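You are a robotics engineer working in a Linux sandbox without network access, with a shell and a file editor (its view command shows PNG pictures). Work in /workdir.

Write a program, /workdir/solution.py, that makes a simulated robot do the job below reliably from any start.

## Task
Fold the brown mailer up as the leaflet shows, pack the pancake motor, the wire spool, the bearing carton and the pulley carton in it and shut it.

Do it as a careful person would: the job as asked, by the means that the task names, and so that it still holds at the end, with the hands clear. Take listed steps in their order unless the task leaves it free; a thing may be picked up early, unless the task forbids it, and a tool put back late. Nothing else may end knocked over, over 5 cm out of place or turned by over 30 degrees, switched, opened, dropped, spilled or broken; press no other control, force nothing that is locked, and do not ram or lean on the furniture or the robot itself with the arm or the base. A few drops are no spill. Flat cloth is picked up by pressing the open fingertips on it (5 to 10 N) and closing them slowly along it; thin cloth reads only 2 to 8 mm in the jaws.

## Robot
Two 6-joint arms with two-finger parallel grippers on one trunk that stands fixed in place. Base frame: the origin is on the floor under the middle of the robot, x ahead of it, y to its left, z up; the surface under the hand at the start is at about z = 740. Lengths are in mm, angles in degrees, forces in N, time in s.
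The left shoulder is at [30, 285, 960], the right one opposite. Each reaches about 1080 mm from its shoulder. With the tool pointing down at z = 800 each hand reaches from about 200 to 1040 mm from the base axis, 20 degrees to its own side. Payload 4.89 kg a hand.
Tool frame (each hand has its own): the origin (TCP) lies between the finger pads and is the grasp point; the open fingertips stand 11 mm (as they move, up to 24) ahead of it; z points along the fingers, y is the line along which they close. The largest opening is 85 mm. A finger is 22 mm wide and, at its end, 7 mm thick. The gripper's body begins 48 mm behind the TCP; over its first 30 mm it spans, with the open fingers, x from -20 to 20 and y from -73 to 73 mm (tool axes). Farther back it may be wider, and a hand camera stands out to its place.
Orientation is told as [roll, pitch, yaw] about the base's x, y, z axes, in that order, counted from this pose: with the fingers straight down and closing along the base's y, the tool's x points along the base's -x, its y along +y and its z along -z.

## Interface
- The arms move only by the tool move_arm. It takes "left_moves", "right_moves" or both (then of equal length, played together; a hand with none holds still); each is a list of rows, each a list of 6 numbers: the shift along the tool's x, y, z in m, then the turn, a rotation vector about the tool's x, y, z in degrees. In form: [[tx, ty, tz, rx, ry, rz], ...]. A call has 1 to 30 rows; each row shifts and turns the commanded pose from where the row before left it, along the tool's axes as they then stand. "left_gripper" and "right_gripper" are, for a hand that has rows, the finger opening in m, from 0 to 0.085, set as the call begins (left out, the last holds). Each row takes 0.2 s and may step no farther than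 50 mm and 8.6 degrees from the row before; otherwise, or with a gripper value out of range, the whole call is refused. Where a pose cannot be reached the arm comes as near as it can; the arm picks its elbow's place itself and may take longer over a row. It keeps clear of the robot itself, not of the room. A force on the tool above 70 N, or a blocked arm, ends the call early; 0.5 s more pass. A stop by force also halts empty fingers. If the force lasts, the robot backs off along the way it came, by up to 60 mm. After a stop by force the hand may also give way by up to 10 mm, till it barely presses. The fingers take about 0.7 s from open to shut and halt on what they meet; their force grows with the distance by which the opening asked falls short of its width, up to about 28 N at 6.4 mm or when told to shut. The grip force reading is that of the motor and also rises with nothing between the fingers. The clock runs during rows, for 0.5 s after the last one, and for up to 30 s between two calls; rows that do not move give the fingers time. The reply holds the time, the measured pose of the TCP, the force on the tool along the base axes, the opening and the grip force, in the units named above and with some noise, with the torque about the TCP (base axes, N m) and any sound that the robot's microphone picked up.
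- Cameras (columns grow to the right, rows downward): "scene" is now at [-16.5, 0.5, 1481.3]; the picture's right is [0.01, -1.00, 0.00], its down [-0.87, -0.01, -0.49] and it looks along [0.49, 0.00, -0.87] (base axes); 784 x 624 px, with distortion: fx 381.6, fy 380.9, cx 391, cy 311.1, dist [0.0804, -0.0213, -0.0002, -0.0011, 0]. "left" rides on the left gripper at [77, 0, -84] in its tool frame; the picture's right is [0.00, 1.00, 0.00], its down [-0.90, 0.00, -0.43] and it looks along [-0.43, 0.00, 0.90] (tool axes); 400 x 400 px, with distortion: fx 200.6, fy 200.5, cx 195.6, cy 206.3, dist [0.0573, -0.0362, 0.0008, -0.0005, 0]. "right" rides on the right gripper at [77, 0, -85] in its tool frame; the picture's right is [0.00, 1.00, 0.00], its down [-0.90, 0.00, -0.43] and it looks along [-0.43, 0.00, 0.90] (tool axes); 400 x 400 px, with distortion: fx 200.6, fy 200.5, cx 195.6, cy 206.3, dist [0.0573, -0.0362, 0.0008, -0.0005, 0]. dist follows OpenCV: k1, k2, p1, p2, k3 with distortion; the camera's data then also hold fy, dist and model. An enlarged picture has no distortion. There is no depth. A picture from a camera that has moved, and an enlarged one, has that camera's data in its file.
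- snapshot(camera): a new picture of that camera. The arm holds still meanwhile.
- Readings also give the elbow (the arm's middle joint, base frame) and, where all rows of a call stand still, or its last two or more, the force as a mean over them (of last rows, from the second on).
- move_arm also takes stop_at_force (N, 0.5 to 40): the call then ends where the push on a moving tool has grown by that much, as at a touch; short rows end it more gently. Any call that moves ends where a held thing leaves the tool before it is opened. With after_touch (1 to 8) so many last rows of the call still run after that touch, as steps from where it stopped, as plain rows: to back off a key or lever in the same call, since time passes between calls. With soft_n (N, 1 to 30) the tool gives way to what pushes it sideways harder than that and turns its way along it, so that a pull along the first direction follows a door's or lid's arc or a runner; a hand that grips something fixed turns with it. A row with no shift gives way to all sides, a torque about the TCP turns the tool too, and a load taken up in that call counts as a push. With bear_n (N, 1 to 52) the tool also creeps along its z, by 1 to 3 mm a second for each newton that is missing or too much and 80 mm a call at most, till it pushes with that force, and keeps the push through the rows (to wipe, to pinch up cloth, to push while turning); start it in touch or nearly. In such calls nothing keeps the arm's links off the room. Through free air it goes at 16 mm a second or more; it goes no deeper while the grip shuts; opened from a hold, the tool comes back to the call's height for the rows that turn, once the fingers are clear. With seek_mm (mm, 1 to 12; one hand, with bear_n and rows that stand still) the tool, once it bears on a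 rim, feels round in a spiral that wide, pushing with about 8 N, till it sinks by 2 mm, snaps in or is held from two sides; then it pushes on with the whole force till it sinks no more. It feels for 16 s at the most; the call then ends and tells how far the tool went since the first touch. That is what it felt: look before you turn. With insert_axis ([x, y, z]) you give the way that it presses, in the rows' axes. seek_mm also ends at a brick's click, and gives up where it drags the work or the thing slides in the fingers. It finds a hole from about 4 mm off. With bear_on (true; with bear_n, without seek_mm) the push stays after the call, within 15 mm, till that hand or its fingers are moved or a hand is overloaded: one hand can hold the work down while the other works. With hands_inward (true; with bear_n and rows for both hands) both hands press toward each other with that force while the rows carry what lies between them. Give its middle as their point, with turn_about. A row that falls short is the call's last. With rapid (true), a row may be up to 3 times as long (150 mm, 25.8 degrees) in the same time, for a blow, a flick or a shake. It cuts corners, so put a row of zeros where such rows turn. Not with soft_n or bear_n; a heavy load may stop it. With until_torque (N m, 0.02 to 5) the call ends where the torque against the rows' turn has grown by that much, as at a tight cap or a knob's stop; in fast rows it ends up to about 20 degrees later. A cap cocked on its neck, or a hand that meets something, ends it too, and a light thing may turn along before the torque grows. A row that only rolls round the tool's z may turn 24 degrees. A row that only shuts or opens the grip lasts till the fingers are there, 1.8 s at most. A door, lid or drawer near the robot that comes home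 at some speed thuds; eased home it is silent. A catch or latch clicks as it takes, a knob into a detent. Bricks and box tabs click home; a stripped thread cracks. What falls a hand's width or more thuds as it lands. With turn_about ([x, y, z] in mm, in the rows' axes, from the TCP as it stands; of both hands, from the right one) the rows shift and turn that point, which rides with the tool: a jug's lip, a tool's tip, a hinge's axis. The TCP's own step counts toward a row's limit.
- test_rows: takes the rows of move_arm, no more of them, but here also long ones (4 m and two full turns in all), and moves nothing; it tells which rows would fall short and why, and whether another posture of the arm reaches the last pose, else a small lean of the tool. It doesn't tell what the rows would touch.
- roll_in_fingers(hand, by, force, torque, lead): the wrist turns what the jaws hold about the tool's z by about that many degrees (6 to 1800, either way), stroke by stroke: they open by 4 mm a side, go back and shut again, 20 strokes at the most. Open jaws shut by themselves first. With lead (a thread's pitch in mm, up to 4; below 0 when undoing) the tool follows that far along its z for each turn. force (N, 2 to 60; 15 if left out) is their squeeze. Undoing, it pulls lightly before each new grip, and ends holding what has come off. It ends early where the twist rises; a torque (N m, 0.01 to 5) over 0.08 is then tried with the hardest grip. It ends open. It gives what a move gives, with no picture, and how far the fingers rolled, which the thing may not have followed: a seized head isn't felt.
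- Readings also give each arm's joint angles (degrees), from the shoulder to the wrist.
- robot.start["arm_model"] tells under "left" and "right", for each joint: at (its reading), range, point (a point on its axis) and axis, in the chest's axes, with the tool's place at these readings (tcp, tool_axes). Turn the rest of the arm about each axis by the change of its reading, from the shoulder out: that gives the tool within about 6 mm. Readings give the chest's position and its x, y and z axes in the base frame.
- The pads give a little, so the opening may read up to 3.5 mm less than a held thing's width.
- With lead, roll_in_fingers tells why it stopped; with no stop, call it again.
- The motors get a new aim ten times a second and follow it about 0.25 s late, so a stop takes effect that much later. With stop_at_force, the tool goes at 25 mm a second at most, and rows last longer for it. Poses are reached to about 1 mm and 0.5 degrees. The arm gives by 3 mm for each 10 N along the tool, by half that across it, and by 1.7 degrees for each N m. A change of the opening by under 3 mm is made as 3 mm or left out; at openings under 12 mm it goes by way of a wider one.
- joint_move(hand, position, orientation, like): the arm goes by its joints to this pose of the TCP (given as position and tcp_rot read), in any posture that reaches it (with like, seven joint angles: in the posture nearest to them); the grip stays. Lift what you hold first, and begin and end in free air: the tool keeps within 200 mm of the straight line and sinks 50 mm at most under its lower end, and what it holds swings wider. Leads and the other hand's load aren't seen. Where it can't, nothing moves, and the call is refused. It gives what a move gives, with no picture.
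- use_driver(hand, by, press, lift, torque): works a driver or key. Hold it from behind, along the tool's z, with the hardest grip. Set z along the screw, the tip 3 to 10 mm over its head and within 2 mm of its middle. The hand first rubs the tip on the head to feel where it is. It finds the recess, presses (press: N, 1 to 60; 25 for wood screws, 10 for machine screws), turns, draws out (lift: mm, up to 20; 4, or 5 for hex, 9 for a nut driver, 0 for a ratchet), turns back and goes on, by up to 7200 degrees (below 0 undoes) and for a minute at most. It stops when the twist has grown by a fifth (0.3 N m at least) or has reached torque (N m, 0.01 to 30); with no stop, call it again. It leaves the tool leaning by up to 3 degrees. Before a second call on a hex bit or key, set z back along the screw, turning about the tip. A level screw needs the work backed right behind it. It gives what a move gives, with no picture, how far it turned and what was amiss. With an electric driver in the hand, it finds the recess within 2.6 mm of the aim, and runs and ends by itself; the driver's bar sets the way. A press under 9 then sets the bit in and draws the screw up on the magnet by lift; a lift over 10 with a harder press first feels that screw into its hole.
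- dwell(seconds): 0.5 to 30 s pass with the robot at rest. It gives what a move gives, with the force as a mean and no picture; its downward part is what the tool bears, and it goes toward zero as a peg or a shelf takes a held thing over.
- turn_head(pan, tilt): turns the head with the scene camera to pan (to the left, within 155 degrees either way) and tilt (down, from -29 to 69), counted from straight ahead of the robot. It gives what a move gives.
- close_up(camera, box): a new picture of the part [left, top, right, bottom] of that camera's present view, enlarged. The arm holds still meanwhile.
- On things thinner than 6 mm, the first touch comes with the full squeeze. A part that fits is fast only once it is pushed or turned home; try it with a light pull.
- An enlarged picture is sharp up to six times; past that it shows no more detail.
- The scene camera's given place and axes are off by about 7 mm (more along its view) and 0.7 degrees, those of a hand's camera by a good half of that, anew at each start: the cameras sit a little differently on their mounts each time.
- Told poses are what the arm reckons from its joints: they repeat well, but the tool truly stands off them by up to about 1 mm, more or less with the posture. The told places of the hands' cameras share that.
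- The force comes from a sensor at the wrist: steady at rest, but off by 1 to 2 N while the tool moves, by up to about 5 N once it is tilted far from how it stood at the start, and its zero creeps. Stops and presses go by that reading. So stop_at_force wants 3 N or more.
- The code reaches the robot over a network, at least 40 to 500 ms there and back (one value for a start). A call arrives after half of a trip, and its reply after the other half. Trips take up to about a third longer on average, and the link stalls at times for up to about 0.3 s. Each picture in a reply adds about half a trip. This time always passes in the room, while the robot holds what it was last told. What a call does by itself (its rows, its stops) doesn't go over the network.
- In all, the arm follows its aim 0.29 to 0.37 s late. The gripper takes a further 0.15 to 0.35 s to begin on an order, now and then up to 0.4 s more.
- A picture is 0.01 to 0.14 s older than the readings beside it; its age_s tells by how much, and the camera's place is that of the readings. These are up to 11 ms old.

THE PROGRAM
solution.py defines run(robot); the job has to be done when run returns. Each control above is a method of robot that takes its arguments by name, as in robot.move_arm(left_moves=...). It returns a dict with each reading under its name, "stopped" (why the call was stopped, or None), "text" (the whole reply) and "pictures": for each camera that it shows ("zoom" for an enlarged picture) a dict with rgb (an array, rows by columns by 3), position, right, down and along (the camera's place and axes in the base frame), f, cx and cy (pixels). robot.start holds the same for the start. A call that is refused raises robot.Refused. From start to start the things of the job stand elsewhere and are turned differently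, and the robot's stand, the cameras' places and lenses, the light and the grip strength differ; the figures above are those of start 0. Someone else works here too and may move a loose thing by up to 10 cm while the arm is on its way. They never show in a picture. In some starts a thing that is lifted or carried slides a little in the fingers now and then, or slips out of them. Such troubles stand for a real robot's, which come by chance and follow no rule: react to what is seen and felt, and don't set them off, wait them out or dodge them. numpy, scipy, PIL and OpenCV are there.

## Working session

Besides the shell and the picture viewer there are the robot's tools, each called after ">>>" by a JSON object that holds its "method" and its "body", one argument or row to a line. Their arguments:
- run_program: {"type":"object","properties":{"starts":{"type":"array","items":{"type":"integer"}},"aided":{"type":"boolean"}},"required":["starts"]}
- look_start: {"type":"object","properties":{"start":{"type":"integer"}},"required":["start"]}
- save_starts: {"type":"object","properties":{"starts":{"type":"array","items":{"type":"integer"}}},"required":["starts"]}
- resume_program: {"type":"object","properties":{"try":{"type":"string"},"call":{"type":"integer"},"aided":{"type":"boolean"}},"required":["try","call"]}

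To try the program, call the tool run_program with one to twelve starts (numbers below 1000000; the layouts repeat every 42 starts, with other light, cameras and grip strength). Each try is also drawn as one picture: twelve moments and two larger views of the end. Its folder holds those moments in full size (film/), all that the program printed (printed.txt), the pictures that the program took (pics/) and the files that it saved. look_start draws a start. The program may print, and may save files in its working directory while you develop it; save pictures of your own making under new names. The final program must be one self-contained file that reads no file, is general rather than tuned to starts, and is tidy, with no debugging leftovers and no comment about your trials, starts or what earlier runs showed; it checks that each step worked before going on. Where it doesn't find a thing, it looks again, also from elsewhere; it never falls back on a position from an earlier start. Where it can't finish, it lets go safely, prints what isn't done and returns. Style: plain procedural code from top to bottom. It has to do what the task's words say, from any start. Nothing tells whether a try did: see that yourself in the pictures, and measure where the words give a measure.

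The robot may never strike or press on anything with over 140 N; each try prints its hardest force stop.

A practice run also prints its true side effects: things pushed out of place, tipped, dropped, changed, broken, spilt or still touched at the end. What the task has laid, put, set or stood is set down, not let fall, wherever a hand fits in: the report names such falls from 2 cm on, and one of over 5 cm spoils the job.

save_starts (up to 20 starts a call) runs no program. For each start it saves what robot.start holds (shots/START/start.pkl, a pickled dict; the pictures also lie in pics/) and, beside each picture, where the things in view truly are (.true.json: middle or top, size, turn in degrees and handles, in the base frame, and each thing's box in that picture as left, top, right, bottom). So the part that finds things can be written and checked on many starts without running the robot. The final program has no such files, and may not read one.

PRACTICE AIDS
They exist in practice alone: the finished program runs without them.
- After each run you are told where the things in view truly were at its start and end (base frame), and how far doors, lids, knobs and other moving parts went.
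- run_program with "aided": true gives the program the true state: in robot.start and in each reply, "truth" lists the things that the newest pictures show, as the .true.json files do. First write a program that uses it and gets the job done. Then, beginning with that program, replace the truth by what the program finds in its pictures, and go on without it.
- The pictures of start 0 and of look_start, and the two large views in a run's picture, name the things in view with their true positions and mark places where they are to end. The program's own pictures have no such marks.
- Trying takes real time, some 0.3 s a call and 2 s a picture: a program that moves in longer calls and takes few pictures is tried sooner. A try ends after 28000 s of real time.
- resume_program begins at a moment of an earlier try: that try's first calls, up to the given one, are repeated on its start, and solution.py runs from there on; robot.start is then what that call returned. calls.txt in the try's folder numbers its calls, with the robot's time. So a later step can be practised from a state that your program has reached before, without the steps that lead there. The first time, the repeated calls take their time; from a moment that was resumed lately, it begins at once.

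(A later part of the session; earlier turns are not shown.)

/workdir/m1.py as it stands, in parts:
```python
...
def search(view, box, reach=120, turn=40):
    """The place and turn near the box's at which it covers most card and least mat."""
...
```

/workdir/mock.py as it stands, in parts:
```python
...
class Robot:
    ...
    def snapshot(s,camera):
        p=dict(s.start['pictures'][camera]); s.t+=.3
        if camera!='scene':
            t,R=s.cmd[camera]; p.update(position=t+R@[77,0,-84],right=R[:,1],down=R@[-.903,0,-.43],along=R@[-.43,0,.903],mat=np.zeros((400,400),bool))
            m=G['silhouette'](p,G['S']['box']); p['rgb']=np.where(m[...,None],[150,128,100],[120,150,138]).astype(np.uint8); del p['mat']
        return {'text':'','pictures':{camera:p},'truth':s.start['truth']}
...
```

>>> {"method": "run_program", "body": {
  "starts": [107,68,51,44,49,56]
}}

```text
start 107: the program ran to its end; ended at 746 s after 398 calls; force stops 1, the hardest at 70 N; side effects: none; picture: runs/063_start107/film.png
truly, at the start (base frame, mm): brown mailer middle [343.0, 76.0, 741.0], turned -120.0 degrees; pancake motor middle [418.0, -179.0, 764.0], turned -102.0 degrees; brown mailer inside top [347.0, 74.0, 743.0], turned -120.0 degrees; wire spool middle [402.0, -253.0, 758.0], turned -102.0 degrees; bearing carton middle [336.0, -162.0, 758.0], turned -102.0 degrees; pulley carton middle [320.0, -236.0, 759.0], turned -102.0 degrees; mailer leaflet middle [775.0, 180.0, 873.0], turned -84.0 degrees; brown mailer left lid wing middle [542.0, 80.0, 741.0], turned to 0.0 degrees (shut 90.0, open 0.0); brown mailer left back ear middle [473.0, 134.0, 741.0], turned to 0.0 degrees (shut 90.0, open 0.0); spares board middle [369.0, -207.0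, 744.0], turned -102.0 degrees; brown mailer lid middle [490.0, -9.0, 741.0], turned to -0.0 degrees (shut 90.0, open 0.0); brown mailer tuck flap middle [559.0, -49.0, 741.0], turned to -0.0 degrees (shut 90.0, open 0.0); brown mailer back wall middle [417.0, 33.0, 741.0], turned to -0.0 degrees (shut 90.0, open 0.0); brown mailer left wall top middle [421.0, 210.0, 741.0], turned to 0.0 degrees (shut 90.0, open 0.0); brown mailer left outer wall middle [404.0, 182.0, 741.0], turned to -0.0 degrees (shut 90.0, open 0.0); brown mailer left inner wall middle [437.0, 238.0, 741.0], turned to 0.0 degrees (shut 90.0, open 0.0)
truly, at the end (base frame, mm): brown mailer middle [416.0, 173.0, 741.0], turned -92.0 degrees; spares board middle [369.0, -207.0, 744.0], turned -102.0 degrees; brown mailer left wall top middle [419.0, 264.0, 799.0], turned to 92.9 degrees (shut 90.0, open 0.0); brown mailer right wall top middle [414.0, 83.0, 800.0], turned to 88.1 degrees (shut 90.0, open 0.0); brown mailer left outer wall middle [419.0, 267.0, 771.0], turned to 89.5 degrees (shut 90.0, open 0.0); brown mailer left lid wing middle [419.0, 255.0, 776.0], turned to 91.4 degrees (shut 90.0, open 0.0); brown mailer left inner wall middle [419.0, 260.0, 771.0], turned to 86.4 degrees (shut 90.0, open 0.0); brown mailer right outer wall middle [413.0, 80.0, 771.0], turned to 89.5 degrees (shut 90.0, open 0.0); brown mailer right inner wall middle [414.0, 87.0, 771.0], turned to 91.1 degrees (shut 90.0, open 0.0); brown mailer right lid wing middle [414.0, 93.0, 776.0], turned to 93.9 degrees (shut 90.0, open 0.0); blue shop towel middle [519.0, 677.0, 754.0], its own corners [[542.0, 669.0, 741.0], [575.0, 736.0, 743.0], [553.0, 696.0, 761.0], [436.0, 594.0, 741.0]], 29% lying open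; brown mailer lid middle [417.0, 173.0, 797.0], turned to 91.5 degrees (shut 90.0, open 0.0); brown mailer back wall middle [472.0, 172.0, 771.0], turned to 90.9 degrees (shut 90.0, open 0.0); brown mailer tuck flap middle [362.0, 175.0, 769.0], turned to 88.1 degrees (shut 90.0, open 0.0); brown mailer front wall middle [359.0, 175.0, 770.0], turned to 89.3 degrees (shut 90.0, open 0.0); mailer leaflet middle [775.0, 180.0, 873.0], turned -84.0 degrees
truly, parts that move: brown mailer left lid wing turns from 90 (shut) to 0 (open) degrees: 0 at the start, 0 to 155.4 on the way, 91.4 at the end; brown mailer left back ear turns from 90 (shut) to 0 (open) degrees: 0 at the start, -78.9 to 152.9 on the way, 89.5 at the end; brown mailer lid turns from 90 (shut) to 0 (open) degrees: -0 at the start, -74.7 to 91.5 on the way, 91.5 at the end; brown mailer tuck flap turns from 90 (shut) to 0 (open) degrees: -0 at the start, -9.1 to 115.5 on the way, 88.1 at the end; brown mailer back wall turns from 90 (shut) to 0 (open) degrees: -0 at the start, -0 to 162.1 on the way, 90.9 at the end; brown mailer left wall top turns from 90 (shut) to 0 (open) degrees: 0 at the start, -0.1 to 99.3 on the way, 92.9 at the end; brown mailer left outer wall turns from 90 (shut) to 0 (open) degrees: -0 at the start, -0 to 90.5 on the way, 89.5 at the end; brown mailer left inner wall turns from 90 (shut) to 0 (open) degrees: 0 at the start, -0.1 to 108.7 on the way, 86.4 at the end
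Trying to fold the right ears in: a hand met something.
Trying to pack the pulley carton: it slipped from the fingers.
The mailer is folded, packed and shut.

start 68: the program ran to its end; ended at 746 s after 368 calls; force stops 0; side effects: none; picture: runs/063_start68/film.png
truly, at the start (base frame, mm): brown mailer middle [384.0, 98.0, 741.0], turned -117.0 degrees; pancake motor middle [368.0, -141.0, 764.0], turned -56.0 degrees; brown mailer inside top [387.0, 96.0, 743.0], turned -117.0 degrees; wire spool middle [410.0, -204.0, 758.0], turned -56.0 degrees; bearing carton middle [298.0, -187.0, 758.0], turned -56.0 degrees; pulley carton middle [340.0, -250.0, 759.0], turned -56.0 degrees; brown mailer left lid wing middle [582.0, 113.0, 741.0], turned to 0.0 degrees (shut 90.0, open 0.0); brown mailer lid middle [535.0, 22.0, 741.0], turned to -0.0 degrees (shut 90.0, open 0.0); mailer leaflet middle [774.0, 187.0, 873.0], turned -82.0 degrees; brown mailer left back ear middle [510.0, 163.0, 741.0], turned to 0.0 degrees (shut 90.0, open 0.0); brown mailer back wall middle [460.0, 59.0, 741.0], turned to -0.0 degrees (shut 90.0, open 0.0); brown mailer tuck flap middle [607.0, -14.0, 741.0], turned to -0.0 degrees (shut 90.0, open 0.0); brown mailer right lid wing middle [489.0, -71.0, 741.0], turned to 0.0 degrees (shut 90.0, open 0.0); brown mailer left outer wall middle [439.0, 207.0, 741.0], turned to -0.0 degrees (shut 90.0, open 0.0); brown mailer left wall top middle [453.0, 236.0, 741.0], turned to 0.0 degrees (shut 90.0, open 0.0); brown mailer right back ear middle [407.0, -42.0, 741.0], turned to 0.0 degrees (shut 90.0, open 0.0)
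truly, at the end (base frame, mm): brown mailer middle [417.0, 172.0, 741.0], turned -92.0 degrees; spares board middle [354.0, -196.0, 744.0], turned -56.0 degrees; brown mailer left wall top middle [420.0, 262.0, 799.0], turned to 92.1 degrees (shut 90.0, open 0.0); brown mailer right wall top middle [414.0, 82.0, 799.0], turned to 92.4 degrees (shut 90.0, open 0.0); brown mailer left outer wall middle [420.0, 266.0, 771.0], turned to 89.5 degrees (shut 90.0, open 0.0); brown mailer left lid wing middle [420.0, 254.0, 776.0], turned to 89.9 degrees (shut 90.0, open 0.0); brown mailer left inner wall middle [420.0, 259.0, 771.0], turned to 87.2 degrees (shut 90.0, open 0.0); brown mailer right outer wall middle [414.0, 79.0, 771.0], turned to 89.5 degrees (shut 90.0, open 0.0); brown mailer right inner wall middle [414.0, 86.0, 771.0], turned to 86.9 degrees (shut 90.0, open 0.0); brown mailer right lid wing middle [415.0, 92.0, 776.0], turned to 94.7 degrees (shut 90.0, open 0.0); blue shop towel middle [519.0, 677.0, 754.0], its own corners [[542.0, 669.0, 741.0], [575.0, 736.0, 743.0], [553.0, 696.0, 761.0], [436.0, 594.0, 741.0]], 29% lying open; brown mailer lid middle [418.0, 172.0, 797.0], turned to 91.4 degrees (shut 90.0, open 0.0); brown mailer back wall middle [473.0, 170.0, 771.0], turned to 91.0 degrees (shut 90.0, open 0.0); brown mailer front wall middle [360.0, 174.0, 770.0], turned to 89.4 degrees (shut 90.0, open 0.0); mailer leaflet middle [774.0, 187.0, 873.0], turned -82.0 degrees
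truly, parts that move: brown mailer left lid wing turns from 90 (shut) to 0 (open) degrees: 0 at the start, 0 to 152.6 on the way, 89.9 at the end; brown mailer lid turns from 90 (shut) to 0 (open) degrees: -0 at the start, -74.5 to 91.4 on the way, 91.4 at the end; brown mailer left back ear turns from 90 (shut) to 0 (open) degrees: 0 at the start, -78.8 to 152.8 on the way, 89.5 at the end; brown mailer back wall turns from 90 (shut) to 0 (open) degrees: -0 at the start, -0 to 162.2 on the way, 91 at the end; brown mailer tuck flap turns from 90 (shut) to 0 (open) degrees: -0 at the start, -11.5 to 115.4 on the way, 88.2 at the end; brown mailer right lid wing turns from 90 (shut) to 0 (open) degrees: 0 at the start, 0 to 160.4 on the way, 94.7 at the end; brown mailer left outer wall turns from 90 (shut) to 0 (open) degrees: -0 at the start, -0.1 to 90.5 on the way, 89.5 at the end; brown mailer left wall top turns from 90 (shut) to 0 (open) degrees: 0 at the start, 0 to 99.3 on the way, 92.1 at the end
Trying to pack the wire spool: the fingers missed it.
The mailer is folded, packed and shut.

start 51: the program ran to its end; ended at 750 s after 354 calls; force stops 0; side effects: none; picture: runs/063_start51/film.png
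truly, at the start (base frame, mm): brown mailer middle [306.0, 135.0, 741.0], turned -101.0 degrees; pancake motor middle [431.0, -126.0, 764.0], turned -80.0 degrees; brown mailer inside top [310.0, 134.0, 743.0], turned -101.0 degrees; wire spool middle [444.0, -201.0, 758.0], turned -80.0 degrees; bearing carton middle [348.0, -141.0, 758.0], turned -80.0 degrees; pulley carton middle [361.0, -216.0, 759.0], turned -80.0 degrees; mailer leaflet middle [754.0, 189.0, 873.0], turned -86.0 degrees; brown mailer tuck flap middle [551.0, 86.0, 741.0], turned to -0.0 degrees (shut 90.0, open 0.0); brown mailer left lid wing middle [494.0, 203.0, 741.0], turned to 0.0 degrees (shut 90.0, open 0.0); brown mailer lid middle [472.0, 102.0, 741.0], turned to -0.0 degrees (shut 90.0, open 0.0); spares board middle [396.0, -171.0, 744.0], turned -80.0 degrees; brown mailer left back ear middle [411.0, 231.0, 741.0], turned to 0.0 degrees (shut 90.0, open 0.0); brown mailer back wall middle [390.0, 118.0, 741.0], turned to -0.0 degrees (shut 90.0, open 0.0); brown mailer right lid wing middle [453.0, 0.0, 741.0], turned to 0.0 degrees (shut 90.0, open 0.0); brown mailer left outer wall middle [330.0, 255.0, 741.0], turned to -0.0 degrees (shut 90.0, open 0.0); brown mailer left wall top middle [337.0, 287.0, 741.0], turned to 0.0 degrees (shut 90.0, open 0.0)
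truly, at the end (base frame, mm): brown mailer middle [416.0, 172.0, 741.0], turned -90.0 degrees; spares board middle [396.0, -171.0, 744.0], turned -80.0 degrees; brown mailer left wall top middle [417.0, 262.0, 799.0], turned to 91.9 degrees (shut 90.0, open 0.0); brown mailer right wall top middle [416.0, 82.0, 800.0], turned to 89.7 degrees (shut 90.0, open 0.0); brown mailer left outer wall middle [417.0, 266.0, 771.0], turned to 89.5 degrees (shut 90.0, open 0.0); brown mailer left lid wing middle [417.0, 253.0, 776.0], turned to 91.5 degrees (shut 90.0, open 0.0); brown mailer left inner wall middle [417.0, 258.0, 771.0], turned to 87.4 degrees (shut 90.0, open 0.0); brown mailer right outer wall middle [416.0, 79.0, 771.0], turned to 89.5 degrees (shut 90.0, open 0.0); brown mailer right inner wall middle [416.0, 86.0, 771.0], turned to 89.6 degrees (shut 90.0, open 0.0); brown mailer right lid wing middle [416.0, 91.0, 776.0], turned to 91.3 degrees (shut 90.0, open 0.0); blue shop towel middle [519.0, 677.0, 754.0], its own corners [[542.0, 669.0, 741.0], [575.0, 736.0, 743.0], [553.0, 696.0, 761.0], [436.0, 594.0, 741.0]], 29% lying open; brown mailer lid middle [417.0, 172.0, 797.0], turned to 91.4 degrees (shut 90.0, open 0.0); brown mailer back wall middle [472.0, 172.0, 771.0], turned to 91.0 degrees (shut 90.0, open 0.0); brown mailer tuck flap middle [362.0, 172.0, 769.0], turned to 88.2 degrees (shut 90.0, open 0.0); brown mailer front wall middle [359.0, 172.0, 770.0], turned to 89.3 degrees (shut 90.0, open 0.0); mailer leaflet middle [754.0, 189.0, 873.0], turned -86.0 degrees
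truly, parts that move: brown mailer tuck flap turns from 90 (shut) to 0 (open) degrees: -0 at the start, -10.5 to 115.6 on the way, 88.2 at the end; brown mailer left lid wing turns from 90 (shut) to 0 (open) degrees: 0 at the start, 0 to 155.2 on the way, 91.5 at the end; brown mailer lid turns from 90 (shut) to 0 (open) degrees: -0 at the start, -74.5 to 91.4 on the way, 91.4 at the end; brown mailer left back ear turns from 90 (shut) to 0 (open) degrees: 0 at the start, -78.9 to 150.9 on the way, 89.5 at the end; brown mailer back wall turns from 90 (shut) to 0 (open) degrees: -0 at the start, -0 to 162.1 on the way, 91 at the end; brown mailer right lid wing turns from 90 (shut) to 0 (open) degrees: 0 at the start, 0 to 154.8 on the way, 91.3 at the end; brown mailer left outer wall turns from 90 (shut) to 0 (open) degrees: -0 at the start, -0 to 90.5 on the way, 89.5 at the end; brown mailer left wall top turns from 90 (shut) to 0 (open) degrees: 0 at the start, 0 to 99.3 on the way, 91.9 at the end
The mailer is folded, packed and shut.

start 44: the program ran to its end; ended at 659 s after 368 calls; force stops 0; side effects: none; picture: runs/063_start44/film.png
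truly, at the start (base frame, mm): brown mailer middle [334.0, 206.0, 741.0], turned -108.0 degrees; pancake motor middle [368.0, -141.0, 764.0], turned -64.0 degrees; brown mailer inside top [338.0, 205.0, 743.0], turned -108.0 degrees; wire spool middle [401.0, -210.0, 758.0], turned -64.0 degrees; bearing carton middle [293.0, -178.0, 758.0], turned -64.0 degrees; pulley carton middle [325.0, -246.0, 759.0], turned -64.0 degrees; mailer leaflet middle [787.0, 165.0, 873.0], turned -85.0 degrees; brown mailer tuck flap middle [572.0, 129.0, 741.0], turned to -0.0 degrees (shut 90.0, open 0.0); brown mailer lid middle [495.0, 154.0, 741.0], turned to -0.0 degrees (shut 90.0, open 0.0); brown mailer left lid wing middle [528.0, 252.0, 741.0], turned to 0.0 degrees (shut 90.0, open 0.0); brown mailer right lid wing middle [464.0, 55.0, 741.0], turned to 0.0 degrees (shut 90.0, open 0.0); brown mailer back wall middle [416.0, 179.0, 741.0], turned to -0.0 degrees (shut 90.0, open 0.0); brown mailer left back ear middle [450.0, 289.0, 741.0], turned to 0.0 degrees (shut 90.0, open 0.0); brown mailer right back ear middle [379.0, 71.0, 741.0], turned to 0.0 degrees (shut 90.0, open 0.0); brown mailer left outer wall middle [372.0, 322.0, 741.0], turned to -0.0 degrees (shut 90.0, open 0.0); brown mailer left wall top middle [382.0, 353.0, 741.0], turned to 0.0 degrees (shut 90.0, open 0.0)
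truly, at the end (base frame, mm): brown mailer middle [415.0, 172.0, 741.0], turned -91.0 degrees; spares board middle [347.0, -194.0, 744.0], turned -64.0 degrees; brown mailer left wall top middle [416.0, 262.0, 799.0], turned to 92.9 degrees (shut 90.0, open 0.0); brown mailer right wall top middle [414.0, 82.0, 799.0], turned to 91.6 degrees (shut 90.0, open 0.0); brown mailer left outer wall middle [416.0, 265.0, 771.0], turned to 89.5 degrees (shut 90.0, open 0.0); brown mailer left lid wing middle [416.0, 253.0, 776.0], turned to 90.9 degrees (shut 90.0, open 0.0); brown mailer left inner wall middle [416.0, 258.0, 771.0], turned to 86.4 degrees (shut 90.0, open 0.0); brown mailer right outer wall middle [414.0, 78.0, 771.0], turned to 89.5 degrees (shut 90.0, open 0.0); brown mailer right inner wall middle [414.0, 85.0, 771.0], turned to 87.7 degrees (shut 90.0, open 0.0); brown mailer right lid wing middle [415.0, 90.0, 776.0], turned to 91.5 degrees (shut 90.0, open 0.0); blue shop towel middle [519.0, 677.0, 754.0], its own corners [[542.0, 669.0, 741.0], [575.0, 736.0, 743.0], [553.0, 696.0, 761.0], [436.0, 594.0, 741.0]], 29% lying open; brown mailer lid middle [416.0, 172.0, 797.0], turned to 91.2 degrees (shut 90.0, open 0.0); brown mailer back wall middle [471.0, 171.0, 771.0], turned to 91.1 degrees (shut 90.0, open 0.0); brown mailer tuck flap middle [361.0, 172.0, 769.0], turned to 88.3 degrees (shut 90.0, open 0.0); brown mailer front wall middle [358.0, 172.0, 770.0], turned to 89.3 degrees (shut 90.0, open 0.0)
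truly, parts that move: brown mailer tuck flap turns from 90 (shut) to 0 (open) degrees: -0 at the start, -10.8 to 115 on the way, 88.3 at the end; brown mailer lid turns from 90 (shut) to 0 (open) degrees: -0 at the start, -73.7 to 91.3 on the way, 91.2 at the end; brown mailer left lid wing turns from 90 (shut) to 0 (open) degrees: 0 at the start, 0 to 154.7 on the way, 90.9 at the end; brown mailer right lid wing turns from 90 (shut) to 0 (open) degrees: 0 at the start, 0 to 155.5 on the way, 91.5 at the end; brown mailer back wall turns from 90 (shut) to 0 (open) degrees: -0 at the start, -0 to 162.1 on the way, 91.1 at the end; brown mailer left back ear turns from 90 (shut) to 0 (open) degrees: 0 at the start, -78.9 to 151.8 on the way, 89.5 at the end; brown mailer right back ear turns from 90 (shut) to 0 (open) degrees: 0 at the start, -78.9 to 150.9 on the way, 89.5 at the end; brown mailer left outer wall turns from 90 (shut) to 0 (open) degrees: -0 at the start, -0 to 90.5 on the way, 89.5 at the end
Trying to pack the wire spool: it is no longer where it was.
The mailer is folded, packed and shut.

start 49: the program ran to its end; ended at 361 s after 200 calls; force stops 0; side effects: none; picture: runs/063_start49/film.png
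truly, at the start (base frame, mm): brown mailer middle [385.0, 189.0, 741.0], turned -75.0 degrees; pancake motor middle [417.0, -171.0, 764.0], turned -125.0 degrees; brown mailer inside top [389.0, 190.0, 743.0], turned -75.0 degrees; wire spool middle [374.0, -234.0, 758.0], turned -125.0 degrees; bearing carton middle [348.0, -123.0, 758.0], turned -125.0 degrees; pulley carton middle [305.0, -186.0, 759.0], turned -125.0 degrees; brown mailer lid middle [549.0, 234.0, 741.0], turned to -0.0 degrees (shut 90.0, open 0.0); brown mailer back wall middle [468.0, 212.0, 741.0], turned to -0.0 degrees (shut 90.0, open 0.0); brown mailer right lid wing middle [577.0, 134.0, 741.0], turned to 0.0 degrees (shut 90.0, open 0.0); brown mailer right back ear middle [497.0, 100.0, 741.0], turned to 0.0 degrees (shut 90.0, open 0.0); brown mailer tuck flap middle [626.0, 255.0, 741.0], turned to -0.0 degrees (shut 90.0, open 0.0); brown mailer left lid wing middle [522.0, 334.0, 741.0], turned to 0.0 degrees (shut 90.0, open 0.0); mailer leaflet middle [773.0, 155.0, 873.0], turned -88.0 degrees; brown mailer right outer wall middle [417.0, 71.0, 741.0], turned to -0.0 degrees (shut 90.0, open 0.0); brown mailer left back ear middle [436.0, 322.0, 741.0], turned to 0.0 degrees (shut 90.0, open 0.0); brown mailer right wall top middle [426.0, 40.0, 741.0], turned to 0.0 degrees (shut 90.0, open 0.0)
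truly, at the end (base frame, mm): brown mailer middle [306.0, 208.0, 741.0], turned -91.0 degrees; pancake motor middle [417.0, -171.0, 764.0], turned -125.0 degrees; brown mailer inside top [310.0, 208.0, 743.0], turned -91.0 degrees; wire spool middle [374.0, -234.0, 758.0], turned -125.0 degrees; bearing carton middle [348.0, -123.0, 758.0], turned -125.0 degrees; pulley carton middle [305.0, -186.0, 759.0], turned -125.0 degrees; brown mailer left lid wing middle [473.0, 309.0, 773.0], turned to 0.4 degrees (shut 90.0, open 0.0); spares board middle [361.0, -178.0, 744.0], turned -125.0 degrees; brown mailer left back ear middle [391.0, 322.0, 747.0], turned to 0.1 degrees (shut 90.0, open 0.0); brown mailer left inner wall middle [309.0, 395.0, 742.0], turned to -0.0 degrees (shut 90.0, open 0.0); brown mailer left wall top middle [308.0, 363.0, 742.0], turned to -0.0 degrees (shut 90.0, open 0.0); brown mailer left outer wall middle [308.0, 331.0, 742.0], turned to 0.0 degrees (shut 90.0, open 0.0); brown mailer right inner wall middle [303.0, 22.0, 742.0], turned to -0.0 degrees (shut 90.0, open 0.0); brown mailer right lid wing middle [470.0, 103.0, 773.0], turned to 1.0 degrees (shut 90.0, open 0.0); brown mailer tuck flap middle [524.0, 205.0, 818.0], turned to 63.1 degrees (shut 90.0, open 0.0); brown mailer right back ear middle [388.0, 92.0, 747.0], turned to 0.5 degrees (shut 90.0, open 0.0)
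truly, parts that move: brown mailer lid turns from 90 (shut) to 0 (open) degrees: -0 at the start, -0 to 31.6 on the way, 10.7 at the end; brown mailer back wall turns from 90 (shut) to 0 (open) degrees: -0 at the start, -0 to 68.4 on the way, 10.7 at the end; brown mailer right lid wing turns from 90 (shut) to 0 (open) degrees: 0 at the start, 0 to 1 on the way, 1 at the end; brown mailer right back ear turns from 90 (shut) to 0 (open) degrees: 0 at the start, 0 to 0.6 on the way, 0.5 at the end; brown mailer tuck flap turns from 90 (shut) to 0 (open) degrees: -0 at the start, -9 to 151.1 on the way, 63.1 at the end; brown mailer left lid wing turns from 90 (shut) to 0 (open) degrees: 0 at the start, 0 to 0.4 on the way, 0.4 at the end; brown mailer right outer wall turns from 90 (shut) to 0 (open) degrees: -0 at the start, -0 to 0.1 on the way, 0 at the end; brown mailer left back ear turns from 90 (shut) to 0 (open) degrees: 0 at the start, 0 to 0.1 on the way, 0.1 at the end
Trying to fold the back wall up: the back wall did not stay up.
Trying to fold the back wall up: the finger missed the edge of the flap.
Trying to fold the back wall up: the finger missed the edge of the flap.
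Trying to fold the back wall up: the mailer was not where it should be.
Trying to fold the back wall up: the finger missed the edge of the flap.
Not done: fold the back wall up; make room in front of the mailer; fold the left ears in; fold the right ears in; raise the right side wall; roll the right side wall in; raise the left side wall; roll the left side wall in; bring the box within reach; pack the pancake motor; pack the wire spool; pack the bearing carton; pack the pulley carton; fold the left wing in; fold the right wing in; fold the tuck flap; lower the lid; tuck the lid in.

start 56: the program ran to its end; ended at 736 s after 389 calls; force stops 0; side effects: none; picture: runs/063_start56/film.png
truly, at the start (base frame, mm): brown mailer middle [296.0, 108.0, 741.0], turned -98.0 degrees; pancake motor middle [406.0, -156.0, 764.0], turned -77.0 degrees; brown mailer inside top [300.0, 108.0, 743.0], turned -98.0 degrees; wire spool middle [423.0, -230.0, 758.0], turned -77.0 degrees; bearing carton middle [324.0, -175.0, 758.0], turned -77.0 degrees; pulley carton middle [341.0, -249.0, 759.0], turned -77.0 degrees; mailer leaflet middle [758.0, 195.0, 873.0], turned -100.0 degrees; brown mailer tuck flap middle [543.0, 72.0, 741.0], turned to -0.0 degrees (shut 90.0, open 0.0); brown mailer lid middle [464.0, 84.0, 741.0], turned to -0.0 degrees (shut 90.0, open 0.0); spares board middle [374.0, -202.0, 744.0], turned -77.0 degrees; brown mailer left lid wing middle [480.0, 186.0, 741.0], turned to 0.0 degrees (shut 90.0, open 0.0); brown mailer right lid wing middle [450.0, -19.0, 741.0], turned to 0.0 degrees (shut 90.0, open 0.0); brown mailer back wall middle [381.0, 96.0, 741.0], turned to -0.0 degrees (shut 90.0, open 0.0); brown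 mailer left back ear middle [396.0, 210.0, 741.0], turned to 0.0 degrees (shut 90.0, open 0.0); brown mailer right back ear middle [363.0, -18.0, 741.0], turned to 0.0 degrees (shut 90.0, open 0.0); brown mailer left outer wall middle [314.0, 229.0, 741.0], turned to -0.0 degrees (shut 90.0, open 0.0)
truly, at the end (base frame, mm): brown mailer middle [417.0, 174.0, 741.0], turned -91.0 degrees; spares board middle [374.0, -202.0, 744.0], turned -77.0 degrees; brown mailer left wall top middle [419.0, 264.0, 799.0], turned to 93.2 degrees (shut 90.0, open 0.0); brown mailer right wall top middle [415.0, 83.0, 800.0], turned to 90.2 degrees (shut 90.0, open 0.0); brown mailer left outer wall middle [419.0, 267.0, 771.0], turned to 89.5 degrees (shut 90.0, open 0.0); brown mailer left lid wing middle [420.0, 255.0, 776.0], turned to 91.2 degrees (shut 90.0, open 0.0); brown mailer left inner wall middle [419.0, 260.0, 771.0], turned to 86.1 degrees (shut 90.0, open 0.0); brown mailer right outer wall middle [415.0, 80.0, 771.0], turned to 89.5 degrees (shut 90.0, open 0.0); brown mailer right inner wall middle [416.0, 87.0, 771.0], turned to 89.1 degrees (shut 90.0, open 0.0); brown mailer right lid wing middle [416.0, 92.0, 776.0], turned to 91.7 degrees (shut 90.0, open 0.0); blue shop towel middle [519.0, 677.0, 754.0], its own corners [[542.0, 669.0, 741.0], [575.0, 736.0, 743.0], [553.0, 696.0, 761.0], [436.0, 594.0, 741.0]], 29% lying open; brown mailer lid middle [418.0, 174.0, 797.0], turned to 91.3 degrees (shut 90.0, open 0.0); brown mailer back wall middle [473.0, 172.0, 771.0], turned to 91.0 degrees (shut 90.0, open 0.0); brown mailer tuck flap middle [364.0, 175.0, 769.0], turned to 88.2 degrees (shut 90.0, open 0.0); brown mailer front wall middle [361.0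, 175.0, 770.0], turned to 89.3 degrees (shut 90.0, open 0.0); mailer leaflet middle [758.0, 195.0, 873.0], turned -100.0 degrees
truly, parts that move: brown mailer tuck flap turns from 90 (shut) to 0 (open) degrees: -0 at the start, -9.5 to 115.6 on the way, 88.2 at the end; brown mailer lid turns from 90 (shut) to 0 (open) degrees: -0 at the start, -75 to 91.4 on the way, 91.3 at the end; brown mailer left lid wing turns from 90 (shut) to 0 (open) degrees: 0 at the start, 0 to 154.9 on the way, 91.2 at the end; brown mailer right lid wing turns from 90 (shut) to 0 (open) degrees: 0 at the start, 0 to 155.9 on the way, 91.7 at the end; brown mailer back wall turns from 90 (shut) to 0 (open) degrees: -0 at the start, -0 to 162.1 on the way, 91 at the end; brown mailer left back ear turns from 90 (shut) to 0 (open) degrees: 0 at the start, -78.9 to 152.6 on the way, 89.5 at the end; brown mailer right back ear turns from 90 (shut) to 0 (open) degrees: 0 at the start, -78.9 to 154.3 on the way, 89.5 at the end; brown mailer left outer wall turns from 90 (shut) to 0 (open) degrees: -0 at the start, -0 to 90.5 on the way, 89.5 at the end
Trying to pack the bearing carton: the fingers missed it.
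The mailer is folded, packed and shut.
```

```bash
cd /workdir; sed -n 58,112p runs/063_start49/calls.txt | awk '{printf "%s:%s:%s ", $1,$2,substr($4,1,1)}'; echo; ls runs/063_start49/film | tr '\n' ' '; ls runs/063_start49/pics | grep png | tr '\n' ' '; python3 - <<'E'
from PIL import Image
import glob
fs=sorted(glob.glob('/workdir/runs/063_start49/film/*.png'))
print(Image.open(fs[0]).size)
E
```

```text
58:106.5:m 59:107.9:m 60:109.0:m 61:112.2:m 62:112.5:s 63:114.3:m 64:115.8:m 65:117.4:m 66:118.5:m 67:119.7:m 68:121.1:m 69:122.4:m 70:123.8:m 71:125.1:m 72:126.8:m 73:129.9:m 74:131.8:m 75:133.6:m 76:135.0:m 77:137.5:m 78:139.2:m 79:140.6:m 80:142.3:m 81:143.7:m 82:144.8:m 83:150.3:m 84:155.1:d 85:157.3:m 86:160.6:m 87:161.8:m 88:164.7:m 89:167.9:m 90:170.0:m 91:176.8:d 92:180.8:m 93:183.7:m 94:186.4:m 95:186.7:s 96:189.8:m 97:191.5:m 98:193.2:m 99:194.4:m 100:197.0:m 101:200.3:m 102:200.6:s 103:202.2:m 104:205.5:m 105:208.0:m 106:208.3:s 107:210.9:m 108:212.6:m 109:214.0:m 110:215.1:m 111:218.4:m 112:218.7:s 
00_0s.png 01_21s.png 02_40s.png 03_62s.png 04_88s.png 05_105s.png 06_132s.png 07_161s.png 08_202s.png 09_251s.png 10_295s.png 11_361s.png 000_left.png 000_right.png 000_scene.png 001_scene.png 004_left.png 006_left.png 009_left.png 014_right.png 016_right.png 019_right.png 024_left.png 030_right.png 058_right.png 061_right.png 070_right.png 072_right.png 080_left.png 121_right.png 129_right.png 134_right.png 141_left.png 143_left.png 159_right.png 164_right.png 170_left.png 172_left.png 175_left.png 190_right.png 194_right.png 201_left.png 203_left.png 205_left.png 212_right.png 217_right.png 223_left.png 225_left.png (640, 400)
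```

View /workdir/runs/063_start49/film.png

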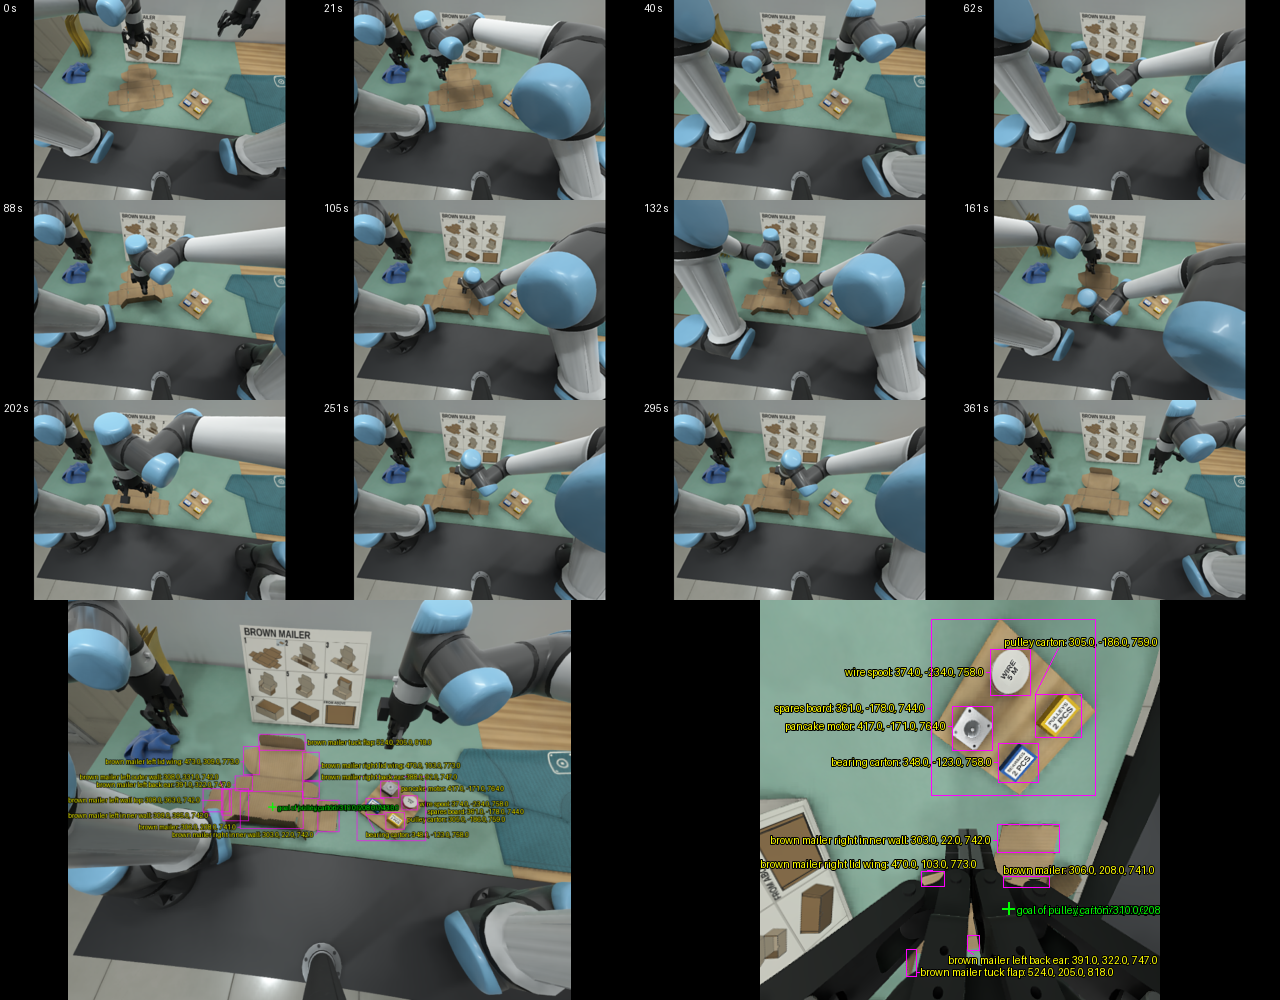

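```bash
cd /workdir && cat > tmp/backs.py <<'E'
import glob,re,sys
for f in sorted(sum([glob.glob(f'runs/{p}*/moves.txt') for p in sys.argv[1:]],[])):
    L=[l for l in open(f).read().split('\n') if ' back ' in l[:16]]
    k=[i for i,l in enumerate(L) if 'dwel' in l]
    if not k: continue
    def a(l): return '/'.join((re.search(n+r'=(-?\d+)',l) or [0,'.'])[1] for n in ('back','lid','tuck'))
    print(f.split('/')[1].ljust(12),' '.join(a(l).ljust(11) for l in L[k[0]:k[0]+6]))
E
python3 tmp/backs.py 043 044 062; grep " back " runs/062_start9/moves.txt | sed -n 14,31p | sed 's/move //; s/  */ /g; s/front=[0-9]*//; s/[LR][FB]E=-*[0-9]*//g' | cut -c1-150
```

```text
043_start10  68/31/-8    32/27/31    36/15/18    33/14/17    46/18/17    138/-42/.  
043_start11  65/36/-10   28/32/30    34/18/16    31/17/15    43/22/15    137/-42/.  
043_start13  68/32/-9    31/29/30    36/16/17    33/15/16    45/19/16    138/-43/.  
043_start15  65/36/-10   28/32/30    34/18/16    31/18/15    43/23/15    138/-42/.  
043_start4   67/32/-9    31/28/31    36/16/17    33/15/16    45/19/16    138/-43/.  
043_start6   66/36/-11   28/33/30    34/18/16    32/17/15    44/22/15    138/-42/.  
044_start16  64/38/-11   27/35/29    34/19/16    31/18/15    43/24/15    138/-41/.  
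044_start18  66/36/-11   28/33/29    35/18/16    32/17/15    44/22/14    138/-42/.  
044_start54  66/34/-10   30/30/30    35/17/16    32/16/15    44/21/15    137/-41/.  
062_start26  65/36/-10   28/33/30    34/18/16    32/17/15    43/22/15    138/-42/.  
062_start65  69/31/-9    31/28/30    37/15/17    34/14/16    46/18/16    138/-42/.  
062_start9   63/38/-11   27/33/30    33/20/16    30/19/15    42/24/15    137/-42/.  
116.3 back |l[-15.3 238.7 18.9] F[-1.1 11.8 -0.7] o62.1 |r[ 30.1 135.7 5.1] F[ 6.8 -9. 35.6] o0.0 tuck=18  
117.4 back |l[-15.4 235.5 25.6] F[-1.3 12.2 1. ] o62.1 |r[ 30.1 135.5 5. ] F[ 6.5 -9. 35.7] o0.0 tuck=27  
118.6 back |l[-15.4 231. 32.7] F[-2. 10.9 2.9] o62.1 |r[ 30.1 135.5 5. ] F[ 6.5 -8.9 35.7] o0.0 tuck=36  
120.1 back |l[-15.1 254. 4.8] F[-0.1 0.1 0.2] o59.7 |r[ 30.1 135.5 5. ] F[ 6.4 -8.4 35.4] o0.0 tuck=13  
123.1 back |l[-15.5 214. 36.9] F[-0.6 6. 1.9] o60.9 |r[ 30. 135.6 5. ] F[ 6.4 -8.6 35.5] o0.0 tuck=64  
124.8 back |l[-14.8 222.1 26.5] F[-0.1 -3.8 11.3] o3.3 |r[ 30. 135.6 5. ] F[ 5.7 -7.5 35.2] o0.0 tuck=89  
126.4 back |l[-14.8 222.1 26.5] F[ 0.4 -3. 9.7] o3.3 |r[ 30. 135.7 5. ] F[ 6.2 -8.2 35.6] o0.0 tuck=89  
127.5 back |l[-14.9 222.4 26.5] F[ 0. -4.7 13.3] o3.3 |r[ 29.5 136.8 39.1] F[-0.6 0.8 0.7] o0.0 tuck=88  
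130.0 back |l[-14.9 222.5 26.4] F[ 0.3 -4.6 13.2] o3.3 |r[ 9.6 21.6 80.8] F[-0.5 0.4 0.2] o0.0 tuck=89    
131.5 back |l[-14.9 222.5 26.4] F[ 1.3 -3.5 11.5] o3.3 |r[ 9. -15.2 47.6] F[-0.8 0.3 0.9] o0.0 tuck=89    
132.7 back |l[-15. 222.5 26.4] F[ 0.1 -4.4 13. ] o3.3 |r[ 9.1 -15.5 13.5] F[-0.5 0.9 0.3] o0.0 tuck=89    
134.2 back |l[-15. 222.5 26.4] F[ 0.7 -3.5 11.8] o3.3 |r[ 9.4 -14.2 5.2] F[ 4. -3.7 18.8] o0.0 tuck=89    
135.4 back |l[-15. 222.5 26.5] F[-0.3 -3.1 10.7] o2.7 |r[ 9.2 -14.2 5. ] F[10.9 -7.2 33.7] o0.0 tuck=89    
140.7 back |l[-14.9 58.7 185.8] F[1.4 2.1 3.2] o2.7 |r[ 8.4 -13.6 4.8] F[ 7.8 -5.2 32.9] o0.0 tuck=-11  back=63 lid=38   
145.3 back dwel |l[-15.1 58.9 185.7] F[-0.6 1.8 3. ] o2.7 |r[ 8.2 -13.5 4.8] F[ 7.4 -5.4 33. ] o0.0 tuck=-11  back=63 lid=38   
147.3 back |l[-15.7 160.6 148.1] F[-3.2 2.1 3.6] o2.7 |r[ 8.1 -13.5 4.8] F[ 7.1 -5.7 33. ] o0.0 tuck=30  lid=33 back=27   
150.1 back |l[-16.2 160.6 154.8] F[-0.9 -0. 0.2] o60.9 |r[ 8. -13.4 4.8] F[ 6.9 -4.8 32.9] o0.0  tuck=16 lid=20 back=33   
151.0 back |l[-15.3 160. 197.4] F[-0.6 0.2 0. ] o60.9 |r[ 8. -13.4 4.8] F[ 6.6 -4.7 32.7] o0.0  tuck=15 back=30   lid=19 
```

```bash
cd /workdir && cat > solution.py <<'E'
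def run(robot):
    r = robot.start
    print({k: r[k] for k in ('time_s', 'left_position', 'left_opening', 'left_contact_force', 'right_position', 'right_contact_force')})
    r = robot.snapshot(camera='scene')
    print([(t['name'][13:], t.get('now'), t['centre']) for t in r['truth'] if t['name'][13:] in ('', 'lid', 'back wall', 'tuck flap')])
    robot.snapshot(camera='left')
E
python3 - <<'E'
from PIL import Image
a=Image.open('/workdir/runs/063_start49/film/07_161s.png').crop((170,20,430,300)).resize((520,560),Image.LANCZOS)
b=Image.open('/workdir/runs/063_start49/pics/121_right.png').convert('RGB').resize((560,560))
W=Image.new('RGB',(1080,560)); W.paste(a,(0,0)); W.paste(b,(520,0)); W.save('/workdir/tmp/s.png')
E
```

```text
(no output)
```

>>> {"method": "resume_program", "body": {
  "try": "063_start49",
  "call": 87,
  "aided": true
}}

```text
start 49: the program ran to its end; ended at 163 s after 2 calls; force stops 0; side effects: mailer is still touched; picture: runs/064_start49/film.png
truly, at the start (base frame, mm): brown mailer middle [385.0, 189.0, 741.0], turned -75.0 degrees; pancake motor middle [417.0, -171.0, 764.0], turned -125.0 degrees; brown mailer inside top [389.0, 190.0, 743.0], turned -75.0 degrees; wire spool middle [374.0, -234.0, 758.0], turned -125.0 degrees; bearing carton middle [348.0, -123.0, 758.0], turned -125.0 degrees; pulley carton middle [305.0, -186.0, 759.0], turned -125.0 degrees; brown mailer lid middle [549.0, 234.0, 741.0], turned to -0.0 degrees (shut 90.0, open 0.0); brown mailer back wall middle [468.0, 212.0, 741.0], turned to -0.0 degrees (shut 90.0, open 0.0); brown mailer right lid wing middle [577.0, 134.0, 741.0], turned to 0.0 degrees (shut 90.0, open 0.0); brown mailer right back ear middle [497.0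, 100.0, 741.0], turned to 0.0 degrees (shut 90.0, open 0.0); brown mailer tuck flap middle [626.0, 255.0, 741.0], turned to -0.0 degrees (shut 90.0, open 0.0); brown mailer left lid wing middle [522.0, 334.0, 741.0], turned to 0.0 degrees (shut 90.0, open 0.0); mailer leaflet middle [773.0, 155.0, 873.0], turned -88.0 degrees; brown mailer right outer wall middle [417.0, 71.0, 741.0], turned to -0.0 degrees (shut 90.0, open 0.0); brown mailer left back ear middle [436.0, 322.0, 741.0], turned to 0.0 degrees (shut 90.0, open 0.0); brown mailer right wall top middle [426.0, 40.0, 741.0], turned to 0.0 degrees (shut 90.0, open 0.0)
truly, at the end (base frame, mm): brown mailer middle [309.0, 208.0, 741.0], turned -90.0 degrees; pancake motor middle [417.0, -171.0, 764.0], turned -125.0 degrees; brown mailer inside top [313.0, 208.0, 743.0], turned -90.0 degrees; wire spool middle [374.0, -234.0, 758.0], turned -125.0 degrees; bearing carton middle [348.0, -123.0, 758.0], turned -125.0 degrees; pulley carton middle [305.0, -186.0, 759.0], turned -125.0 degrees; brown mailer front wall middle [253.0, 208.0, 770.0], turned to 90.3 degrees (shut 90.0, open 0.0); brown mailer tuck flap middle [498.0, 208.0, 878.0], turned to 16.3 degrees (shut 90.0, open 0.0); brown mailer back wall middle [390.0, 208.0, 758.0], turned to 33.5 degrees (shut 90.0, open 0.0); brown mailer right front ear middle [235.0, 100.0, 769.0], turned to -43.6 degrees (shut 90.0, open 0.0); brown mailer right outer wall middle [309.0, 86.0, 742.0], turned to 0.1 degrees (shut 90.0, open 0.0); brown mailer left front ear middle [235.0, 316.0, 769.0], turned to -43.6 degrees (shut 90.0, open 0.0); brown mailer left outer wall middle [309.0, 331.0, 742.0], turned to 0.1 degrees (shut 90.0, open 0.0); brown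 mailer lid middle [451.0, 208.0, 814.0], turned to 14.4 degrees (shut 90.0, open 0.0); brown mailer right back ear middle [388.0, 93.0, 757.0], turned to 0.6 degrees (shut 90.0, open 0.0); brown mailer right wall top middle [309.0, 53.0, 742.0], turned to -0.0 degrees (shut 90.0, open 0.0)
truly, parts that move: brown mailer lid turns from 90 (shut) to 0 (open) degrees: -0 at the start, -0 to 31.6 on the way, 14.4 at the end; brown mailer back wall turns from 90 (shut) to 0 (open) degrees: -0 at the start, -0 to 68.4 on the way, 33.5 at the end; brown mailer right lid wing turns from 90 (shut) to 0 (open) degrees: 0 at the start, 0 to 0.8 on the way, 0.8 at the end; brown mailer right back ear turns from 90 (shut) to 0 (open) degrees: 0 at the start, 0 to 0.6 on the way, 0.6 at the end; brown mailer tuck flap turns from 90 (shut) to 0 (open) degrees: -0 at the start, -9 to 90 on the way, 16.3 at the end; brown mailer left lid wing turns from 90 (shut) to 0 (open) degrees: 0 at the start, 0 to 0.3 on the way, 0.3 at the end; brown mailer right outer wall turns from 90 (shut) to 0 (open) degrees: -0 at the start, -0 to 0.1 on the way, 0.1 at the end; brown mailer left back ear turns from 90 (shut) to 0 (open) degrees: 0 at the start, 0 to 0.1 on the way, 0.1 at the end
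{'time_s': 161.8, 'left_position': [468.8, 220.8, 955.9], 'left_opening': 60.0, 'left_contact_force': [0.1, 0.3, -0.1], 'right_position': [287.4, 195.1, 768.6], 'right_contact_force': [-4.2, -9.8, 36.4]}
[('', None, [309.0, 208.0, 741.0]), ('', None, [417.0, -171.0, 764.0]), ('', None, [374.0, -234.0, 758.0]), ('', None, [305.0, -186.0, 759.0]), ('tuck flap', 16.3, [498.0, 208.0, 878.0]), ('back wall', 33.5, [390.0, 208.0, 758.0]), ('lid', 14.4, [451.0, 208.0, 814.0])]
```

View /workdir/tmp/s.png

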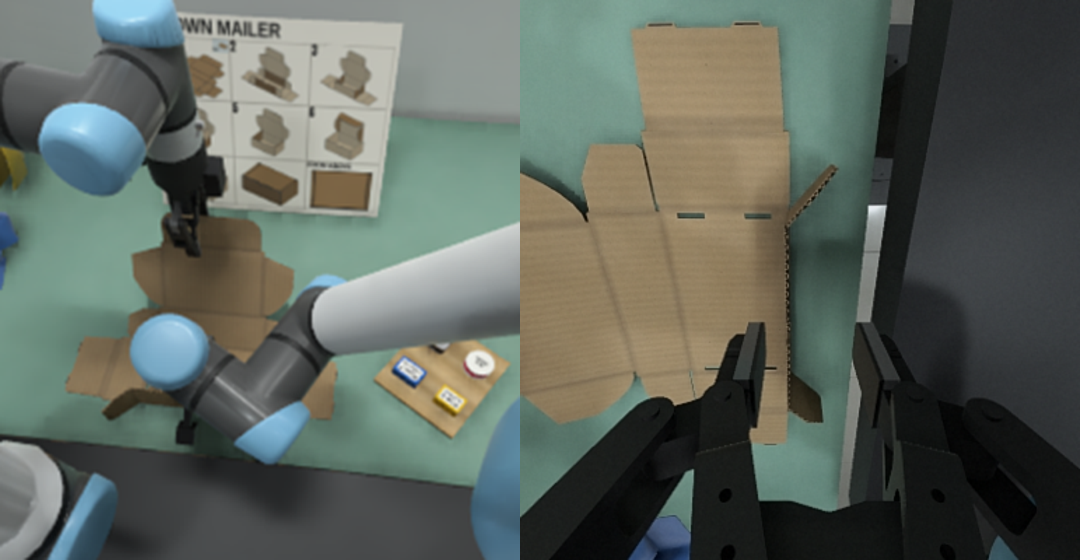

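```bash
cd /workdir && sed -i "s/'lid', 'back wall', 'tuck flap')\])/'lid', 'back wall', 'tuck flap') and 'now' in t])/" solution.py
```

```text
(no output)
```

>>> {"method": "resume_program", "body": {
  "try": "063_start49",
  "call": 88,
  "aided": true
}}

```text
start 49: the program ran to its end; ended at 166 s after 2 calls; force stops 0; side effects: mailer is still touched; mailer flap is still touched; picture: runs/065_start49/film.png
truly, at the start (base frame, mm): brown mailer middle [385.0, 189.0, 741.0], turned -75.0 degrees; pancake motor middle [417.0, -171.0, 764.0], turned -125.0 degrees; brown mailer inside top [389.0, 190.0, 743.0], turned -75.0 degrees; wire spool middle [374.0, -234.0, 758.0], turned -125.0 degrees; bearing carton middle [348.0, -123.0, 758.0], turned -125.0 degrees; pulley carton middle [305.0, -186.0, 759.0], turned -125.0 degrees; brown mailer lid middle [549.0, 234.0, 741.0], turned to -0.0 degrees (shut 90.0, open 0.0); brown mailer back wall middle [468.0, 212.0, 741.0], turned to -0.0 degrees (shut 90.0, open 0.0); brown mailer right lid wing middle [577.0, 134.0, 741.0], turned to 0.0 degrees (shut 90.0, open 0.0); brown mailer right back ear middle [497.0, 100.0, 741.0], turned to 0.0 degrees (shut 90.0, open 0.0); brown mailer tuck flap middle [626.0, 255.0, 741.0], turned to -0.0 degrees (shut 90.0, open 0.0); brown mailer left lid wing middle [522.0, 334.0, 741.0], turned to 0.0 degrees (shut 90.0, open 0.0); mailer leaflet middle [773.0, 155.0, 873.0], turned -88.0 degrees; brown mailer right outer wall middle [417.0, 71.0, 741.0], turned to -0.0 degrees (shut 90.0, open 0.0); brown mailer left back ear middle [436.0, 322.0, 741.0], turned to 0.0 degrees (shut 90.0, open 0.0); brown mailer right wall top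 middle [426.0, 40.0, 741.0], turned to 0.0 degrees (shut 90.0, open 0.0)
truly, at the end (base frame, mm): brown mailer middle [309.0, 208.0, 741.0], turned -90.0 degrees; pancake motor middle [417.0, -171.0, 764.0], turned -125.0 degrees; brown mailer inside top [313.0, 208.0, 743.0], turned -90.0 degrees; wire spool middle [374.0, -234.0, 758.0], turned -125.0 degrees; bearing carton middle [348.0, -123.0, 758.0], turned -125.0 degrees; pulley carton middle [305.0, -186.0, 759.0], turned -125.0 degrees; brown mailer front wall middle [253.0, 208.0, 770.0], turned to 90.2 degrees (shut 90.0, open 0.0); brown mailer lid middle [478.0, 208.0, 746.0], turned to 4.9 degrees (shut 90.0, open 0.0); brown mailer back wall middle [395.0, 208.0, 741.0], turned to -0.0 degrees (shut 90.0, open 0.0); brown mailer tuck flap middle [509.0, 208.0, 761.0], turned to 150.8 degrees (shut 90.0, open 0.0); brown mailer right front ear middle [235.0, 100.0, 769.0], turned to -43.6 degrees (shut 90.0, open 0.0); brown mailer left lid wing middle [479.0, 311.0, 746.0], turned to 0.3 degrees (shut 90.0, open 0.0); brown mailer right outer wall middle [309.0, 86.0, 742.0], turned to 0.1 degrees (shut 90.0, open 0.0); brown mailer right lid wing middle [479.0, 105.0, 747.0], turned to 0.8 degrees (shut 90.0, open 0.0); brown mailer left back ear middle [393.0, 323.0, 742.0], turned to 0.1 degrees (shut 90.0, open 0.0); brown mailer left front ear middle [236.0, 316.0, 769.0], turned to -43.6 degrees (shut 90.0, open 0.0)
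truly, parts that move: brown mailer lid turns from 90 (shut) to 0 (open) degrees: -0 at the start, -0 to 14.4 on the way, 4.9 at the end; brown mailer back wall turns from 90 (shut) to 0 (open) degrees: -0 at the start, -0 to 33.5 on the way, -0 at the end; brown mailer right lid wing turns from 90 (shut) to 0 (open) degrees: 0 at the start, 0 to 0.8 on the way, 0.8 at the end; brown mailer right back ear turns from 90 (shut) to 0 (open) degrees: 0 at the start, 0 to 0.6 on the way, 0.6 at the end; brown mailer tuck flap turns from 90 (shut) to 0 (open) degrees: -0 at the start, -0 to 151.1 on the way, 150.8 at the end; brown mailer left lid wing turns from 90 (shut) to 0 (open) degrees: 0 at the start, 0 to 0.3 on the way, 0.3 at the end; brown mailer right outer wall turns from 90 (shut) to 0 (open) degrees: -0 at the start, -0 to 0.1 on the way, 0.1 at the end; brown mailer left back ear turns from 90 (shut) to 0 (open) degrees: 0 at the start, 0 to 0.1 on the way, 0.1 at the end
{'time_s': 164.7, 'left_position': [442.3, 210.6, 780.1], 'left_opening': 0.0, 'left_contact_force': [1.1, 0.7, 3.2], 'right_position': [287.5, 195.2, 768.6], 'right_contact_force': [-4.3, -9.5, 36.5]}
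[('lid', 4.9, [478.0, 208.0, 746.0]), ('back wall', -0.0, [395.0, 208.0, 741.0]), ('tuck flap', 150.9, [509.0, 208.0, 761.0])]
```

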